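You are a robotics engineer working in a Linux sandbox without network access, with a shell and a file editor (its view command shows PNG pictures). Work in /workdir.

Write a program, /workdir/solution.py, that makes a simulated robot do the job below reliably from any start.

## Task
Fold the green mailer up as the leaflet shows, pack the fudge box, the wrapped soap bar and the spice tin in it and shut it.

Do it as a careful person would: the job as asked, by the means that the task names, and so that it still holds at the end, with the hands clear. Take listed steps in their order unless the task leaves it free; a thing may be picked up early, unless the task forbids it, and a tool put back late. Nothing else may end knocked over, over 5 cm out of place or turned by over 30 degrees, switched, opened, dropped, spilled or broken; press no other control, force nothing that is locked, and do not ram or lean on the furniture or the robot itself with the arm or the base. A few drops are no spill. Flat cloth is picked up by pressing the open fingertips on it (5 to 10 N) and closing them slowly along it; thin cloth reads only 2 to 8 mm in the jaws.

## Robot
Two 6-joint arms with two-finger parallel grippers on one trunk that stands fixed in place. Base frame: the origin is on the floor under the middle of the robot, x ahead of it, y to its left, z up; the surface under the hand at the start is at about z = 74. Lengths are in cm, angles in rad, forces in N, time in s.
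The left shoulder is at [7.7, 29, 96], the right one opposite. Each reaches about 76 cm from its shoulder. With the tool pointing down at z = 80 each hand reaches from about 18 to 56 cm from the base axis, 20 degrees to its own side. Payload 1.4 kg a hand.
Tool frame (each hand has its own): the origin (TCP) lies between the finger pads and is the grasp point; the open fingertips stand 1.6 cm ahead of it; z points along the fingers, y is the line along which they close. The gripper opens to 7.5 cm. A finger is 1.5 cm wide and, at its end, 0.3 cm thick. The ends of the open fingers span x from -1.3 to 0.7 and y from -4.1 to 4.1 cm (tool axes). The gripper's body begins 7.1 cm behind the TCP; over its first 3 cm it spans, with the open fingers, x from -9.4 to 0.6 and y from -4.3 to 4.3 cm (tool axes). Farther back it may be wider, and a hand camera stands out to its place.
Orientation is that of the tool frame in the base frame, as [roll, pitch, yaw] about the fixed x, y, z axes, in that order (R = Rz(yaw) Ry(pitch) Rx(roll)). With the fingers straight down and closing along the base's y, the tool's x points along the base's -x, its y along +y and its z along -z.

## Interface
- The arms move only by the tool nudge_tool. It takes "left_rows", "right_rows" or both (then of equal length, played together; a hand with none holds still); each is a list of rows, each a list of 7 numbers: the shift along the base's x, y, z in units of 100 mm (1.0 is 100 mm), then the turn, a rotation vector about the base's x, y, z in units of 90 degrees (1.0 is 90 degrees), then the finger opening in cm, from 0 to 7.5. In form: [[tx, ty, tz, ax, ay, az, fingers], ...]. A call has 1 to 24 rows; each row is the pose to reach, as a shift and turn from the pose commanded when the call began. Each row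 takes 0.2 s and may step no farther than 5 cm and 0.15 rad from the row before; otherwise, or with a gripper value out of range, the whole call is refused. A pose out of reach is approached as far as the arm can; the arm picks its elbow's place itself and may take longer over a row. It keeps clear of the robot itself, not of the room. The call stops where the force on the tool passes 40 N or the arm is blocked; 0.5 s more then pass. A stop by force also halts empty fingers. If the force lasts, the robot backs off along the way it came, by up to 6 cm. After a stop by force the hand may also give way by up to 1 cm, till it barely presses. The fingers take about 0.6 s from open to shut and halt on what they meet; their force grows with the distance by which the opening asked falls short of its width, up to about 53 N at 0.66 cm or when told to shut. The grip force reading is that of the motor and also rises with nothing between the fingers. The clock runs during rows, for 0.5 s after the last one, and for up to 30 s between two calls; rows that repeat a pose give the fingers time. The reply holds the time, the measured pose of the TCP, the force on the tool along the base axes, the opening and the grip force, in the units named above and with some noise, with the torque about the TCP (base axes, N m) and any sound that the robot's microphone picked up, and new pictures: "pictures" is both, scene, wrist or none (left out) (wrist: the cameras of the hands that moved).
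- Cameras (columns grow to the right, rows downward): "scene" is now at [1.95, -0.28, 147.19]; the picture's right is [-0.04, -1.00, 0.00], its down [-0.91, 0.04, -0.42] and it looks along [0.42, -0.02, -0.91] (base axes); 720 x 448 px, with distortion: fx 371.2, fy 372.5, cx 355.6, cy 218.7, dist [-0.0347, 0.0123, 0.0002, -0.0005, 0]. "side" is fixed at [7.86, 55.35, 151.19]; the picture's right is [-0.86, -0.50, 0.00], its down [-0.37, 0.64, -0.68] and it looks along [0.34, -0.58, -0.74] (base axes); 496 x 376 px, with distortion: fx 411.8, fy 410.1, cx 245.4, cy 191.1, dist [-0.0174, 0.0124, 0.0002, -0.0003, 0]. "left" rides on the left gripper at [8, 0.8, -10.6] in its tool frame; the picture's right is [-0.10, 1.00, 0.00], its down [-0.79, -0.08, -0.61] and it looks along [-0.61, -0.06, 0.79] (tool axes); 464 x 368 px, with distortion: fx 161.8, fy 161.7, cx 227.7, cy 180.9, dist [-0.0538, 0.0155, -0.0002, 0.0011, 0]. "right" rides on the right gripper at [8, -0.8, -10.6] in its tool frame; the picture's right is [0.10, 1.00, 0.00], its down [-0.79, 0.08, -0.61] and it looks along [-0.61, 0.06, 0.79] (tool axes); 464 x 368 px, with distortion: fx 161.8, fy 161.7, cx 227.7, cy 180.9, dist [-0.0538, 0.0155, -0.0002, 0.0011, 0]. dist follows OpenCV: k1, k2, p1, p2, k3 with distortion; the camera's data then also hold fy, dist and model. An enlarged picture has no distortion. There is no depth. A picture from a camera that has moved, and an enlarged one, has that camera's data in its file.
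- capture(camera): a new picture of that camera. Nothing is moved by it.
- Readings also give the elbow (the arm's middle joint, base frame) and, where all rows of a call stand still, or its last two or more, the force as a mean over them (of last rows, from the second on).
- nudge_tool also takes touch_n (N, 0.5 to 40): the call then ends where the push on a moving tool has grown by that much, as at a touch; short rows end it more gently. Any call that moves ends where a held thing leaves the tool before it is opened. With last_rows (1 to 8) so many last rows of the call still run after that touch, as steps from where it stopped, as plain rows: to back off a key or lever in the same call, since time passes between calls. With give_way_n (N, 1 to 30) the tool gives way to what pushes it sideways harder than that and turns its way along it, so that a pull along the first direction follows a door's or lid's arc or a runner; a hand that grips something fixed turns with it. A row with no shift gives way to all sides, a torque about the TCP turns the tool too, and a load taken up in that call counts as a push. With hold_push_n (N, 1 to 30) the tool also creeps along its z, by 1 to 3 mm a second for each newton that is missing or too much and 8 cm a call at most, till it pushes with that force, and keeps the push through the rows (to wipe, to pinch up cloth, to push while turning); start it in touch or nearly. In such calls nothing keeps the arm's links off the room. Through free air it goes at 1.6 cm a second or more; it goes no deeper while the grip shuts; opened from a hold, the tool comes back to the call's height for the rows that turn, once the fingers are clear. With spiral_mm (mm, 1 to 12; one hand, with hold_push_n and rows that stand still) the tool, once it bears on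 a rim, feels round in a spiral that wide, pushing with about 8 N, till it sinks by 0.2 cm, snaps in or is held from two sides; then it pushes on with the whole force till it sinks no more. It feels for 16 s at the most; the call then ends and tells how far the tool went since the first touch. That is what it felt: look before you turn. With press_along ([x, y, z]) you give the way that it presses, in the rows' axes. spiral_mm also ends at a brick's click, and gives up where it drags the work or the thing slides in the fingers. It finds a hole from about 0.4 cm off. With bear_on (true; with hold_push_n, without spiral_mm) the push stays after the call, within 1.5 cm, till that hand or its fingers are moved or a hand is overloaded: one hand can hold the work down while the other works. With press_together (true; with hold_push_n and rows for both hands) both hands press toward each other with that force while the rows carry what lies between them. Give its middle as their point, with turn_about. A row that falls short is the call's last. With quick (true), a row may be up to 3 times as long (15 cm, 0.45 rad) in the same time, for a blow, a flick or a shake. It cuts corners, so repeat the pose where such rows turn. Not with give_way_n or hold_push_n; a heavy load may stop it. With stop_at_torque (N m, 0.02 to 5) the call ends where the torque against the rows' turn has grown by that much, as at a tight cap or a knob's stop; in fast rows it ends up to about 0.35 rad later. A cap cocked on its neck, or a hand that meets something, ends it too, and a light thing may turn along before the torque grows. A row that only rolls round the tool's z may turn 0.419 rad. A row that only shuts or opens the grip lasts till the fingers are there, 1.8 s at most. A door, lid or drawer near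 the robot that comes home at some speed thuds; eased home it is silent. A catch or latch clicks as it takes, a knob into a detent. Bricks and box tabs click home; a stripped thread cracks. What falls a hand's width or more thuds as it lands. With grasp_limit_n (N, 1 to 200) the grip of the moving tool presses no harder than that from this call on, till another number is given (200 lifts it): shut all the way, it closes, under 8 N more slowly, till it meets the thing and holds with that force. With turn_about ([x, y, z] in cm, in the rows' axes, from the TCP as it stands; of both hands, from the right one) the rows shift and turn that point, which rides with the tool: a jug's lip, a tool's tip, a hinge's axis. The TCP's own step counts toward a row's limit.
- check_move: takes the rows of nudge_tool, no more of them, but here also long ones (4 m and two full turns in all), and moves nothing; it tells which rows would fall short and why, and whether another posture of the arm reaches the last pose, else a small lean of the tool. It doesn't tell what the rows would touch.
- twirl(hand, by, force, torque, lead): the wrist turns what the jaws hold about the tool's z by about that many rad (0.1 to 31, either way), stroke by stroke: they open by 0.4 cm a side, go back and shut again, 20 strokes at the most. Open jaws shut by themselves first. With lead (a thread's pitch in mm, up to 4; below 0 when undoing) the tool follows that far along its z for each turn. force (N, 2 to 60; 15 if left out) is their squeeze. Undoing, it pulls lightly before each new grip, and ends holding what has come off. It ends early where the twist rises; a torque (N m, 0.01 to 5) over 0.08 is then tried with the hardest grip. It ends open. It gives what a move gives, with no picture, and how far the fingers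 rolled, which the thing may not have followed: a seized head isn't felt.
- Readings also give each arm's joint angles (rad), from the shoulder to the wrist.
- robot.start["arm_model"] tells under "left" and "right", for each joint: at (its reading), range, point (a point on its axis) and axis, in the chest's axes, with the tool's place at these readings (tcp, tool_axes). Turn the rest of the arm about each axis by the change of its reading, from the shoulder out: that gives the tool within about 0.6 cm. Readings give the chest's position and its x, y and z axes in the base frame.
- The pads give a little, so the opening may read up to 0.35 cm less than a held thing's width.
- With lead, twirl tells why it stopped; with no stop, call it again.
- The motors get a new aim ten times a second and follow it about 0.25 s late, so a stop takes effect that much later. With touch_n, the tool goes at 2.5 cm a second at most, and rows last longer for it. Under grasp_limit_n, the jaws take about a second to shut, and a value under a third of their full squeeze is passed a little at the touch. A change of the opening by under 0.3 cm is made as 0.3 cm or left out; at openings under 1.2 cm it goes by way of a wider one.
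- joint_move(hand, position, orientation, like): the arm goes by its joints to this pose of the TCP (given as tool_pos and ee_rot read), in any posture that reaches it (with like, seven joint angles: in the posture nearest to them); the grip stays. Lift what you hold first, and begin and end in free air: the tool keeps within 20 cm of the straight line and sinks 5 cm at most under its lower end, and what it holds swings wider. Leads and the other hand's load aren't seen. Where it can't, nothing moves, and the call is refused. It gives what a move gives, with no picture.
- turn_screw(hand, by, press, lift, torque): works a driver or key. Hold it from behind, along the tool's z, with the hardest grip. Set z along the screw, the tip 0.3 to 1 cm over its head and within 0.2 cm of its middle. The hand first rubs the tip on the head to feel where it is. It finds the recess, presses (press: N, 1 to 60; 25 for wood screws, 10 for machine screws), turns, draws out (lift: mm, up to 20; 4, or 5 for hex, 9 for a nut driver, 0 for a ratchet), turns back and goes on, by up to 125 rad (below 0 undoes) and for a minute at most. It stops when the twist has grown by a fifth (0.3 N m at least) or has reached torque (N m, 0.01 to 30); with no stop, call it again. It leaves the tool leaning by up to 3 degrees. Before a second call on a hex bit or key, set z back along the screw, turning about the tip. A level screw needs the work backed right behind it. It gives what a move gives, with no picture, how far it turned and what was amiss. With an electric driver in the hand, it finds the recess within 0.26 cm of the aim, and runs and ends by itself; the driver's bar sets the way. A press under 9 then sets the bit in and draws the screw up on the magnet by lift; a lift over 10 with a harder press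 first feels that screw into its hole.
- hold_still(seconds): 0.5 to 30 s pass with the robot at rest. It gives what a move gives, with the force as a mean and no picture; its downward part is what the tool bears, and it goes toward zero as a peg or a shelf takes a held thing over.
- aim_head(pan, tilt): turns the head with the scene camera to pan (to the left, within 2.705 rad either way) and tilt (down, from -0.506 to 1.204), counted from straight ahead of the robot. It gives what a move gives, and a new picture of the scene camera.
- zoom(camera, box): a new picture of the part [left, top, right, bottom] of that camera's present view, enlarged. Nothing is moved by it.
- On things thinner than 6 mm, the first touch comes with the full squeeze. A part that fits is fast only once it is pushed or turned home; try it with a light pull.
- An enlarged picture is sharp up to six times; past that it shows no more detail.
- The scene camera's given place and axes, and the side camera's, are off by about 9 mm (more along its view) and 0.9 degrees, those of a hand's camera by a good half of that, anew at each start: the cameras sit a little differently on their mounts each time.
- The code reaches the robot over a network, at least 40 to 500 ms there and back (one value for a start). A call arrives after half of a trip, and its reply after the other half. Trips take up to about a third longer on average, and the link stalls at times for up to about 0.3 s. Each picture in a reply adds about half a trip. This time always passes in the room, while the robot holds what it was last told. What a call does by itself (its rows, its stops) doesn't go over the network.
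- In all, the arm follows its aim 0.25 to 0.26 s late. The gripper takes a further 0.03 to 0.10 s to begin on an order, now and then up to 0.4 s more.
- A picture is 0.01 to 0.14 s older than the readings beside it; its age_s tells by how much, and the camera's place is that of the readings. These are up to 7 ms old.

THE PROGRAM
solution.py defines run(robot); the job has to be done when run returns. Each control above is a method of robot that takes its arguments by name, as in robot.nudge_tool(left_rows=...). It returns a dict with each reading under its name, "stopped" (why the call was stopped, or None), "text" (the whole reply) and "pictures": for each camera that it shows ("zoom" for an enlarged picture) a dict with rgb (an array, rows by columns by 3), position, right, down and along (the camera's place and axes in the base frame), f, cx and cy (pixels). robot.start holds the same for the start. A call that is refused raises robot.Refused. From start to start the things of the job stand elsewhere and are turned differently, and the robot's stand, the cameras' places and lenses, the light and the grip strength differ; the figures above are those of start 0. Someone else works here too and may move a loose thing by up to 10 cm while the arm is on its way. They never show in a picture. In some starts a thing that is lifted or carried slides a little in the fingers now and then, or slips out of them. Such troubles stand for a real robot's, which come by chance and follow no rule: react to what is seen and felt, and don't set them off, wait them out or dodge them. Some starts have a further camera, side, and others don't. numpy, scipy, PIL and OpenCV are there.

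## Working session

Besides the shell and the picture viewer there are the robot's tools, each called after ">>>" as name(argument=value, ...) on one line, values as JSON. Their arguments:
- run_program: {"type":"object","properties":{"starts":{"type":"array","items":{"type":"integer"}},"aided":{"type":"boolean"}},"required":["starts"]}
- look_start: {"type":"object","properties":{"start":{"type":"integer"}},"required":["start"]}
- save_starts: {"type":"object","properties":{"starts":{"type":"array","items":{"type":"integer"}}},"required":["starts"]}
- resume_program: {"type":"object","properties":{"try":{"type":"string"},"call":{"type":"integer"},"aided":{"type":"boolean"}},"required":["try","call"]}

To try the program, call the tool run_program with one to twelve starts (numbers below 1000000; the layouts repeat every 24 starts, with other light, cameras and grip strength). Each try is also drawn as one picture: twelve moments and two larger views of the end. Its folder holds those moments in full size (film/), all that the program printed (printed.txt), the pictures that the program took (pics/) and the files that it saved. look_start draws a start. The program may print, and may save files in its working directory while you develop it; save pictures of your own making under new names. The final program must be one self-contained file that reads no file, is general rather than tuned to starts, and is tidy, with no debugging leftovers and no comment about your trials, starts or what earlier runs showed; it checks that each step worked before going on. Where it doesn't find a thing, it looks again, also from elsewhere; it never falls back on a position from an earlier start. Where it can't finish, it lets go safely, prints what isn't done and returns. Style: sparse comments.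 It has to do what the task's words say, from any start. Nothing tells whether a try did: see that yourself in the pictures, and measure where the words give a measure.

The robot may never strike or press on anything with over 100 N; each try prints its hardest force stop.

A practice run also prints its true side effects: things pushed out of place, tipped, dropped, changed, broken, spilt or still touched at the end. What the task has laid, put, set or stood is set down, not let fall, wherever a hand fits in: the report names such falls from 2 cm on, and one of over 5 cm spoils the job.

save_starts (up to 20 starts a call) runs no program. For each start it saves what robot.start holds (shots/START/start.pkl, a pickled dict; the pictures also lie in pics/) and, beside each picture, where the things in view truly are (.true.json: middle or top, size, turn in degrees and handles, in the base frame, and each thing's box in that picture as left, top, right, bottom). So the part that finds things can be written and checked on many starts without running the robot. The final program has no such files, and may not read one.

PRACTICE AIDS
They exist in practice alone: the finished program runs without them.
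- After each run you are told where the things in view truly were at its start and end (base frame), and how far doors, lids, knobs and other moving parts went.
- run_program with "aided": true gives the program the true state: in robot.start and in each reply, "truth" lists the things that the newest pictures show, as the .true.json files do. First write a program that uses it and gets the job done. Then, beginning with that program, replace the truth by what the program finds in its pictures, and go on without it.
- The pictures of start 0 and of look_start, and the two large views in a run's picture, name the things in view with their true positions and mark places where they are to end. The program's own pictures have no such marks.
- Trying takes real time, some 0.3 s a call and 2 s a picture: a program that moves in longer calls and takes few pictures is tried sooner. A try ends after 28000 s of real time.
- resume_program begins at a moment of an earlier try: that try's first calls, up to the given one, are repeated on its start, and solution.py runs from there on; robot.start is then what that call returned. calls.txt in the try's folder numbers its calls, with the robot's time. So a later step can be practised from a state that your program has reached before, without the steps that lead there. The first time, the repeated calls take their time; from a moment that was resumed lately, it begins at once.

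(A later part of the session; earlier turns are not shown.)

```bash
cd /workdir && ls -la src dev | head -100 && wc -l src/*
```

```text
dev:
total 164
drwxr-xr-x 3 agent agent  4096 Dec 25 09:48 .
drwxr-xr-x 9 agent agent  4096 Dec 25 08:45 ..
-rw-r--r-- 1 agent agent  5463 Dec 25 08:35 c1.py
-rw-r--r-- 1 agent agent  2568 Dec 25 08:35 c2.py
-rw-r--r-- 1 agent agent  1735 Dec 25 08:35 c3.py
-rw-r--r-- 1 agent agent  3688 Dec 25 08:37 c4.py
-rw-r--r-- 1 agent agent 13582 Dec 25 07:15 core.py
-rw-r--r-- 1 agent agent  5740 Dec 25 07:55 devtools.py
-rw-r--r-- 1 agent agent 11187 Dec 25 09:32 harness.py
-rwxr-xr-x 1 agent agent   376 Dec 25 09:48 mk.sh
-rw-r--r-- 1 agent agent  4081 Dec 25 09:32 mock.py
-rw-r--r-- 1 agent agent   664 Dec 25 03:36 mont.py
drwxr-xr-x 2 agent agent  4096 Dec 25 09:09 old
-rw-r--r-- 1 agent agent  6253 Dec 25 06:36 plan.py
-rw-r--r-- 1 agent agent   812 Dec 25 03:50 rect.py
-rw-r--r-- 1 agent agent 48421 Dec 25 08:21 steps1.py
-rw-r--r-- 1 agent agent  1054 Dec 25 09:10 t10.py
-rw-r--r-- 1 agent agent   812 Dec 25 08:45 t6.py
-rw-r--r-- 1 agent agent  2516 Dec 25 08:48 t7.py
-rw-r--r-- 1 agent agent  2437 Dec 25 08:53 t8.py
-rw-r--r-- 1 agent agent  1068 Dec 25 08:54 t9.py
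-rw-r--r-- 1 agent agent  1362 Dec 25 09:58 x1.py

src:
total 96
drwxr-xr-x 2 agent agent  4096 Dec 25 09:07 .
drwxr-xr-x 9 agent agent  4096 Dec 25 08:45 ..
-rw-r--r-- 1 agent agent 13745 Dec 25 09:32 a_motion.py
-rw-r--r-- 1 agent agent  7972 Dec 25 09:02 b_model.py
-rw-r--r-- 1 agent agent 13083 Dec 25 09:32 c_vision.py
-rw-r--r-- 1 agent agent  4865 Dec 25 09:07 d_eyes.py
-rw-r--r-- 1 agent agent  7667 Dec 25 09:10 e_poses.py
-rw-r--r-- 1 agent agent 30291 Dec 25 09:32 f_job.py
  326 src/a_motion.py
  157 src/b_model.py
  235 src/c_vision.py
   95 src/d_eyes.py
  169 src/e_poses.py
  583 src/f_job.py
 1565 total
```

```bash
cd /workdir && cat src/a_motion.py
```

```text
"""Folds the green mailer, packs the fudge, the soap and the tin in it, and shuts it."""
import copy
import re

import cv2
import numpy as np
from scipy import ndimage
from scipy.optimize import least_squares
from scipy.spatial.transform import Rotation

HANDS = ("left", "right")
SIDE = {"left": -1, "right": 1}
OTHER = {"left": "right", "right": "left"}
TABLE = 74.0
rad, ramp, norm = np.radians, np.interp, np.linalg.norm


class Stopped(Exception):
    """A move was cut short."""


class Stuck(Exception):
    """A step could not be done."""


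def vec(*values):
    return np.array(values, float)


def unit(v):
    return np.asarray(v, float) / norm(v)


def turned(vector):
    return cv2.Rodrigues(np.asarray(vector, float))[0]


def rotvec(R):
    return Rotation.from_matrix(R).as_rotvec()


def rot(axis, degrees):
    return turned(unit(axis) * rad(degrees))


def cos_sin(degrees):
    return np.cos(rad(degrees)), np.sin(rad(degrees))


def frame(z, x):
    z = unit(z)
    x = unit(x - z * (x @ z))
    return np.stack([x, np.cross(z, x), z], 1)


def twist(point, axis):
    S = np.zeros((4, 4))
    S[:3, :3] = np.cross(np.eye(3), axis)
    S[:3, 3] = np.cross(point, axis)
    return S


def swings(twists, angles):
    a = np.asarray(angles)[..., None, None]
    return np.eye(4) + np.sin(a) * twists + (1 - np.cos(a)) * (twists @ twists)


def carried(T, points):
    return (T[..., :3, :3] @ points[..., None])[..., 0] + T[..., :3, 3]


X, Y, Z = np.eye(3)
TCP, TIP, PALM, CAMERA = vec(0, 0, 0), vec(0, 0, 1.6), vec(0.6, 0, -7.1), vec(8, 0, -11.7)


# ---------------------------------------------------------------- the arms

class Kinematics:
    JOINTS = [0, 1, 3, 4, 5, 6]

    def __init__(self, model, chest):
        self.at = np.array(model["at"])[self.JOINTS]
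        self.low, self.high = np.array(model["range"])[self.JOINTS].T
        self.point = np.array(model["point"])[self.JOINTS] + chest
        self.axis = np.array([unit(model["axis"][i]) for i in self.JOINTS])
        self.tcp = np.array(model["tcp"]) + chest
        self.R = Rotation.from_matrix(np.array(model["tool_axes"]).T).as_matrix()
        self.twists = np.array([twist(p, a) for p, a in zip(self.point, self.axis)])

    def corrected(self, offsets, shift, tilt):
        new, B, foot = copy.copy(self), turned([*tilt, 0]), self.point[0]
        new.at, new.axis, new.R = self.at - offsets, self.axis @ B.T, B @ self.R
        new.point, new.tcp = ((p - foot) @ B.T + foot + shift for p in (self.point, self.tcp))
        new.twists = np.array([twist(p, a) for p, a in zip(new.point, new.axis)])
        return new

    def links(self, q):
        T = swings(self.twists, q - self.at)
        for i in range(1, 6):
            T[..., i, :, :] = T[..., i - 1, :, :] @ T[..., i, :, :]
        return T

    def pose(self, q):
        T = self.links(q)[..., 5, :, :]
        return carried(T, self.tcp), T[..., :3, :3] @ self.R

    def jacobian(self, q, at=TCP):
        T = self.links(q)
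        axes = (T[:, :3, :3] @ self.axis[..., None])[..., 0]
        return np.cross(axes, carried(T[5], self.tcp + self.R @ at) - carried(T, self.point)), axes

    def solve(self, p, R, q):
        low = np.maximum(self.low + 0.04, [-9, -9, 0.35, -9, -9, -9])
        for _ in range(50):
            pq, Rq = self.pose(q)
            miss = np.r_[p - pq, 20 * rotvec(R @ Rq.T)]
            if norm(miss) < 3e-3:
                break
            levers, axes = self.jacobian(q)
            J = np.r_[levers.T, 20 * axes.T]
            step = J.T @ np.linalg.solve(J @ J.T + 0.5 * np.eye(6), miss)
            q = np.clip(q + step * min(1, 0.4 / (np.abs(step).max() + 1e-9)), low, self.high - 0.04)
        return q, norm(miss)

    def reach(self, goal):
        """The joint angles for a goal, sought from a middling posture, and by how much they miss it."""
        ahead = goal.p - 20 * goal.R[:, 2] - self.point[0]
        home = self.point[3] - self.point[0]
        pan = np.arctan2(np.cross(home, ahead) @ self.axis[0], home[:2] @ ahead[:2])
        seeds = [vec(self.at[0] + pan, 0.5, 1.7, 1.0, 1.57, roll) for roll in (0, -1.4, 1.4)]
        return min((self.solve(goal.p, goal.R, q) for q in seeds), key=lambda found: round(found[1], 2))

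    def spheres(self, q, grip, load=0):
        """Balls that fill the hand, a load of that radius in it, and the forearm."""
        balls = [(0, 0, 0.5, load)] if load else []
        for z, back, thick in ((1.3, 0.9, 0.35), (0.2, 1.7, 0.5), (-1.2, 2.9, 0.75), (-2.6, 4.2, 1.1), (-4, 5.6, 1.6), (-5.6, 7.8, 2.3)):
            balls += [(x, side * (grip + thick) / 2, z, max(thick / 2, 0.4))
                      for x in np.linspace(0.4 - back, 0.2, int(back / 1.7) + 2) for side in (-1, 1)]
        wide = max(5, grip / 2 + 2.7) - 1.5
        balls += [(x, y, -8.6, 1.7) for x in np.linspace(-8.1, -0.7, 5) for y in np.linspace(-wide, wide, 4)]
        balls += [(-4.4, 0, z, 3.2) for z in (-12, -14.5, -17)] + [(x, 0, -12.8, 0.9) for x in (0, 2, 4, 6)] + [(8.7, 0, -11.7, 2.5)]
        balls, T = np.array(balls), self.links(q)
        hand = (balls[:, :3] @ self.R.T + self.tcp) @ T[..., 5, :3, :3].swapaxes(-1, -2) + T[..., 5, None, :3, 3]
        mix = np.zeros((9, 6))
        mix[:6, 2], mix[:6, 3] = np.linspace(1, 0, 6), np.linspace(0, 1, 6)
        mix[6:, 3], mix[6:, 4], mix[6:, 5] = (0.5, 0, 0), (0.5, 1, 0), (0, 0, 1)
        return np.concatenate([hand, mix @ carried(T, self.point)], -2), np.r_[balls[:, 3], [4.2] * 9]


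class Goal:
    """A pose of the TCP, a finger opening, and the force that the hand is to exert there."""

    def __init__(self, p, R, grip=None, force=(0, 0, 0), q=None):
        self.p, self.R, self.grip, self.force, self.q = np.asarray(p, float), R, grip, np.array(force, float), q

    def shifted(self, by):
        return Goal(self.p + by, self.R, self.grip)

    def raised(self, by):
        return self.shifted(Z * by)

    def backed(self, by):
        return self.shifted(-self.R[:, 2] * by)

    def slack(self):
        return self.shifted(0)

    def pushing(self, force):
        return Goal(self.p, self.R, self.grip, self.force + force)

    def opened(self, grip):
        return Goal(self.p, self.R, grip, self.force)


class Arm:
    """Turns wanted poses into commands that allow for the joints' friction and softness."""
    FRICTION = vec(0.005, 0.017, 0.014, 0.018, 0.018, 0.015)
    STIFFNESS = vec(80, 80, 80, 10, 10, 10) * 100

    def __init__(self, hand, start):
        self.hand, self.contact = hand, TIP
        self.nominal = self.kin = Kinematics(start["arm_model"][hand], np.array(start["chest position"]))
        self.read(start)
        self.rebase()
        self.grip = 7.5

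    def read(self, reply):
        h = self.hand
        self.reading = np.array(reply[h + "_tool_pos"], float), Rotation.from_euler("xyz", reply[h + "_ee_rot"]).as_matrix()
        self.joints, self.width = np.array(reply[h + "_joint angles"], float), reply[h + "_grip_width"]
        self.q = self.nominal.solve(*self.reading, self.joints[Kinematics.JOINTS])[0]

    def rebase(self):
        self.sent, self.want, self.lead, self.force = self.reading, self.q, np.zeros(6), np.zeros(3)
        self.adrift = True

    def point(self, at=TIP):
        p, R = self.kin.pose(self.q)
        return p + R @ at

    @property
    def here(self):
        return Goal(*self.kin.pose(self.q), self.grip)

    @property
    def shortfall(self):
        p, R = self.kin.pose(self.want)
        return p + R @ TIP - self.point()

    @property
    def exerted(self):
        """The force that the fingertips exert, judged by how far they fall short."""
        levers = self.kin.jacobian(self.q, TIP)[0]
        return self.force + np.linalg.solve(levers.T / self.STIFFNESS @ levers, self.shortfall)

    def path(self, goal, speed):
        """Joint angles and forces, row by row, from the last command to the goal."""
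        q, (p, R) = self.want, self.kin.pose(self.want)
        if goal.q is not None:
            probe = self.kin.pose(np.linspace(q, goal.q, 7))[0]
            n = int(max(norm(np.diff(probe, axis=0), axis=1).sum() / speed, np.abs(goal.q - q).max() / 0.1)) + 1
            qs = np.linspace(q, goal.q, n + 1)
        else:
            turn = rotvec(goal.R @ R.T)
            n = int(max(norm(goal.p - p) / speed, norm(turn) / 0.08, norm(goal.force - self.force) / 4)) + 1
            qs = [q]
            for s in np.arange(1, n + 1) / n:
                qs.append(self.kin.solve(p + (goal.p - p) * s, turned(turn * s) @ R, qs[-1])[0])
        return np.c_[qs, np.linspace(self.force, goal.force, n + 1)]

    def command(self, q, force, grip):
        self.lead = np.clip(self.lead + (q - self.want) * 4, np.minimum(-self.FRICTION, self.lead),
                            np.maximum(self.FRICTION, self.lead))
        self.want, self.force, self.grip = q, force, grip
        aim = q + self.lead + self.kin.jacobian(q, self.contact)[0] @ force / self.STIFFNESS
        p, R = self.nominal.pose(np.clip(aim, self.kin.low + 0.01, self.kin.high - 0.01))
        x, _, z = p + R @ CAMERA
        return p + X * max(0, ramp(z, [94, 100], [19, 10]) - x), R, grip

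    def correction(self):
        error = self.want - self.q
        held, way = self.nominal.solve(*self.sent, self.q)[0] - self.q, np.sign(error)
        self.lead = np.where(np.abs(error) > 0.002, way * np.clip(held * way, 0.85 * self.FRICTION, 0.05), held - error)
        return self.command(self.want, self.force, self.grip)


class Body:
    def __init__(self, robot):
        self.robot, self.heard = robot, ""
        self.arm = {h: Arm(h, robot.start) for h in HANDS}

    def move(self, ways, speed=2.5, rest=0, **options):
        """Runs each hand through its goals; the hands reach their n-th goals together."""
        rows = {h: [] for h in ways}
        for i in range(max(map(len, ways.values()))):
            goals = {h: way[min(i, len(way) - 1)] for h, way in ways.items()}
            paths = {h: self.arm[h].path(goal, speed) for h, goal in goals.items()}
            n = max(map(len, paths.values())) - 1
            for h, path in paths.items():
                arm, grip = self.arm[h], goals[h].grip
                grips = np.linspace(arm.grip, arm.grip if grip is None else grip, n + 1)
                states = np.array([ramp(np.linspace(0, len(path) - 1, n + 1), range(len(path)), c) for c in path.T]).T
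                rows[h] += [arm.command(state[:6], state[6:], g) for state, g in zip(states[1:], grips[1:])]
        self.play({h: seq + seq[-1:] * rest for h, seq in rows.items()}, **options)

    def settle(self, *hands):
        for _ in range(2):
            off = [h for h in hands if norm(self.arm[h].shortfall) > 0.15]
            self.play({h: [self.arm[h].correction()] * 2 for h in off})

    def anchor(self, h):
        """A stop leaves the commanded pose only roughly known; a move by joints sets it outright."""
        arm, (p, R) = self.arm[h], self.arm[h].sent
        try:
            arm.read(self.robot.joint_move(hand=h, position=p.tolist(), like=arm.joints.tolist(),
                                           orientation=Rotation.from_matrix(R).as_euler("xyz").tolist()))
            arm.adrift = False
        except self.robot.Refused:
            pass

    def fingers(self, grips, rest=3, **options):
        for h, grip in grips.items():
            self.arm[h].grip = grip
        self.play({h: [self.arm[h].sent + (grip,)] * rest for h, grip in grips.items()}, **options)

    def play(self, rows, carrying=False, **options):
        """Plays rows of commanded poses. Unless the hand is carrying, card that leaves the fingers is no loss."""
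        self.heard = ""
        while any(rows.values()):
            rows, args = self.shortened(rows), dict(options)
            for h, seq in rows.items():
                p0, R0 = self.arm[h].sent
                args[h + "_rows"] = [[*map(float, (p - p0) / 10), *map(float, rotvec(R @ R0.T) / (np.pi / 2)), float(grip)]
                                     for p, R, grip in seq[:24]]
                self.arm[h].sent = seq[:24][-1][:2]
            reply = self.robot.nudge_tool(**args)
            self.heard += reply["text"]
            for arm in self.arm.values():
                arm.read(reply)
            played, lost = 24, re.search(r"stopped in row (\d+).*left the tool", reply["text"])
            short = [h for h in rows if h + " hand out of reach" in reply["text"]]
            if lost and not carrying:
                played, count = int(lost.group(1)) - 1, max(map(len, rows.values()))
                for h, arm in self.arm.items():
                    rows.setdefault(h, [arm.sent + (arm.grip,)] * count)
                    arm.sent, arm.adrift = arm.reading, True
            elif reply["stopped"] or short:
                for h in HANDS if reply["stopped"] else short:
                    self.arm[h].rebase()
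                raise Stopped(reply["stopped"] or "out of reach")
            rows = {h: seq[played:] for h, seq in rows.items()}

    def shortened(self, rows):
        """The same rows, with more put in wherever a step would be too long."""
        out, last = {h: [] for h in rows}, {h: self.arm[h].sent for h in rows}
        for step in zip(*rows.values()):
            step = dict(zip(rows, step))
            turn = {h: rotvec(step[h][1] @ last[h][1].T) for h in rows}
            n = 1 + int(max(max(norm(step[h][0] - last[h][0]) / 4.8, norm(turn[h]) / 0.145) for h in rows))
            for h, (p, R, grip) in step.items():
                p0, R0 = last[h]
                out[h] += [(p0 + (p - p0) * s, turned(turn[h] * s) @ R0, grip) for s in np.arange(1, n + 1) / n]
                last[h] = (p, R)
        return out
```

```bash
cd /workdir && cat src/b_model.py
```

```text
# ---------------------------------------------------------------- the mailer
# Its axes: u along it to the right, v toward the lid, z up. Each panel has its parent, a point and
# the direction of its crease, and its outline on the flat blank. The base's own fold is how far it
# rocks back under the lid's weight.

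def blank_panels():
    def mirrored(half):
        return half + [(-u, v) for u, v in half[::-1]]

    notch = [(1.05 * np.cos(a), -11.8 + 1.05 * np.sin(a)) for a in rad([72, 36, 0])]
    panels = {
        "base": (None, (0, 5.65), (-1, 0), mirrored([(9.8, -5.65), (9.8, 5.65)])),
        "front": ("base", (0, -5.65), (-1, 0), mirrored(notch + [(9.5, -11.8), (9.5, -5.65)])),
        "back": ("base", (0, 5.65), (1, 0), mirrored([(9.5, 5.65), (9.5, 11.75)])),
        "lid": ("back", (0, 11.75), (1, 0), mirrored([(8.73, 11.75), (8.73, 22.8)])),
        "flap": ("lid", (0, 22.8), (1, 0), mirrored([(8.26, 22.8), (8.26, 26.2), (7.9, 27.25), (7.2, 27.95), (6.2, 28.3)])),
    }
    ear = [(9.5, 6.1), (14.3, 6.1), (14.76, 6.55), (14.76, 9.98), (12.25, 11.4), (9.5, 11.62)]
    wing = [(8.73, 11.95), (10.15, 12.5), (11.25, 13.2), (12.35, 14.35), (13.3, 15.7), (13.93, 16.85), (13.93, 20.28), (8.73, 22.17)]
    for h, s in SIDE.items():
        for name, parent, outline in (
                ("outer", "base", [(9.8, -5.8), (15.93, -5.8), (15.93, 5.8), (9.8, 5.8)]),
                ("top", h + " outer", [(15.93, -5.42), (16.57, -5.42), (16.57, 5.42), (15.93, 5.42)]),
                ("inner", h + " top", [(16.57, -5.39), (22.56, -5.07), (22.56, 5.07), (16.57, 5.39)]),
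                ("front ear", "front", [(u, -v) for u, v in ear[::-1]]), ("back ear", "back", ear), ("wing", "lid", wing)):
            panels[h + " " + name] = (parent, (s * outline[0][0], 0), (0, -s), [(s * u, v) for u, v in outline[::s]])
    return panels


CARD = 0.3
PANELS = blank_panels()
NAMES = list(PANELS)
PARENTS = [NAMES.index(p[0] or "base") for p in PANELS.values()]
HINGES = np.array([twist(vec(*p[1], 0), vec(*p[2], 0)) for p in PANELS.values()])
OUTLINES = [np.array(p[3]) for p in PANELS.values()]


def panel_map():
    """Which panel covers each millimetre of the blank (-1: none)."""
    cells = np.full((640, 640), -1, np.int16)
    for i, outline in enumerate(OUTLINES):
        cv2.fillPoly(cells, [np.round((outline[:, ::-1] + 32) * 80).astype(np.int32)], i, shift=3)
    return cells


PANEL_MAP = panel_map()


def panel_at(uv):
    cell = np.clip(uv * 10 + 320.5, 0, 639).astype(int)
    return PANEL_MAP[cell[..., 0], cell[..., 1]]


def placements(states):
    """The panels' frames for states of x, y, turn and the creases' folds (cm and degrees)."""
    T = swings(HINGES, rad(states[..., 3:]))
    T[..., 0, :, :] = swings(twist(TCP, Z), rad(states[..., 2] - 90)) @ T[..., 0, :, :]
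    T[..., 0, :2, 3] += states[..., :2]
    T[..., 0, 2, 3] += TABLE + CARD / 2
    for i in range(1, len(NAMES)):
        T[..., i, :, :] = T[..., PARENTS[i], :, :] @ T[..., i, :, :]
    return T


class Mailer:
    """Where the mailer lies, and how far each crease is folded."""

    def __init__(self, state):
        self.state = np.r_[state, np.zeros(len(NAMES) + 3 - len(state))]
        self.x, self.y, self.turn = self.state[:3]
        self.origin, self.R = vec(self.x, self.y, TABLE), rot(Z, self.turn - 90)

    def __getitem__(self, crease):
        return self.state[NAMES.index(crease) + 3]

    def folded(self, folds):
        return Mailer(np.r_[self.state[:3], [folds.get(name, self[name]) for name in NAMES]])

    def at(self, x, y, turn=0):
        return Mailer(np.r_[x, y, turn, self.state[3:]])

    def pitched(self, degrees, lift):
        """Tipped over its back crease, or for a negative angle over its front crease."""
        new, pivot, R = copy.copy(self), Y * np.copysign(5.65, degrees), rot(X, -degrees)
        new.origin, new.R = self.point(pivot - R @ pivot + Z * lift), self.R @ R
        return new

    def point(self, local):
        return self.origin + local @ self.R.T

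    def local(self, point, hand="right"):
        return (point - self.origin) @ self.R * vec(SIDE[hand], 1, 1)

    def surface(self):
        uv = np.mgrid[-23:23:0.6, -12:29:0.6].reshape(2, -1).T
        panel = panel_at(uv)
        return carried(placements(self.state)[panel], np.c_[uv, np.zeros(len(uv))])[panel >= 0]

    def goal(self, hand, point, z, x, grip=None, force=(0, 0, 0), at=TIP):
        """Brings the tool's point `at` to a point. It is given for the right hand; the left gets the mirror image."""
        mirror = vec(SIDE[hand], 1, 1)
        R = self.R @ frame(mirror * z, mirror * x)
        return Goal(self.point(mirror * point) - R @ (at * vec(1, SIDE[hand], 1)), R, grip, self.R @ (mirror * force))


# ---------------------------------------------------------------- ways through free air

class Room:
    """Distances to the table, the robot's front, some points and some balls."""
    CORNER, CELLS = vec(8, -64, TABLE), (80, 128, 44)

    def __init__(self, points, balls=((), ())):
        free = np.ones(self.CELLS, bool)
        cells = np.round(points - self.CORNER).astype(int)
        free[tuple(cells[((cells >= 0) & (cells < self.CELLS)).all(1)].T)] = False
        for centre, radius in zip(*balls):
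            low, high = (np.clip(centre - self.CORNER + way * radius + 0.5, 0, self.CELLS).astype(int) for way in (-1, 1))
            block = tuple(map(slice, low, high))
            free[block] &= norm(np.moveaxis(np.mgrid[block], 0, -1) + self.CORNER - centre, axis=-1) > radius
        self.distance = ndimage.distance_transform_edt(free).astype(np.float32) - 0.2

    def clearance(self, points):
        cells = np.clip(points - self.CORNER + 0.5, 0, np.array(self.CELLS) - 1).astype(int)
        front = np.maximum(points[..., 0] - 14.5, points[..., 2] - 90)
        beyond = np.maximum(points[..., 2] - TABLE - self.CELLS[2], 0)
        return np.minimum(self.distance[cells[..., 0], cells[..., 1], cells[..., 2]] + beyond,
                          np.minimum(points[..., 2] - TABLE + 0.7, front))

    def route(self, arm, goal, load=0):
        """Goals that take the arm to a goal: straight by its joints if that is clear, else by two postures on the way."""
        kin, grip = arm.kin, arm.grip if goal.grip is None else goal.grip
        start, end = arm.want, kin.reach(goal)[0]
        blend = np.array([ramp(np.linspace(0, 3, 37), range(4), row) for row in np.eye(4)]).T

        def costs(vias):
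            nodes = np.concatenate([np.tile(start, (len(vias), 1, 1)), vias, np.tile(end, (len(vias), 1, 1))], 1)
            points, radii = kin.spheres(blend @ nodes, grip, load)
            danger = np.maximum(2.4 + 0.3 * radii - (self.clearance(points) - radii), 0).max(-1) ** 3
            steps = norm(np.diff(points[:, :, ::6], axis=1), axis=-1).max(-1)
            return steps.sum(-1), (steps * 2 * (danger[:, 1:] + danger[:, :-1])).sum(-1)

        best = np.linspace(start, end, 4)[1:3]
        if costs(best[None])[1][0] < 6:
            return [Goal(goal.p, goal.R, grip, q=end)]
        outward = -Y * SIDE[arm.hand]
        near = [[q] + [kin.solve(p + shift, R, q)[0] for shift in
                       (-7 * R[:, 2], 9 * Z, 10 * outward + 4 * Z, 6 * Z - 7 * X, 16 * outward + 10 * Z - 5 * X)]
                for q in (start, end) for p, R in [kin.pose(q)]]
        vias = np.array([best] + [[a, b] for a in near[0] for b in near[1]])
        noise, low = np.random.default_rng(0), np.maximum(kin.low + 0.06, [-9, -9, 0.5, -9, -9, -9])
        for spread in np.geomspace(0.25, 0.04, 9):
            kept = vias[np.argsort(sum(costs(vias)))[:4]]
            changes = noise.normal(size=(10, 4, 2, 6)) * (noise.random((10, 4, 2, 6)) < 0.5) * vec(0.5, 0.6, 0.7, 1, 1, 1.5)
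            vias = np.r_[kept, np.clip(kept + spread * changes, low, kin.high - 0.06).reshape(-1, 2, 6)]
        return [Goal(*kin.pose(q), grip, q=q) for q in (*vias[np.argmin(sum(costs(vias)))], end)]
```

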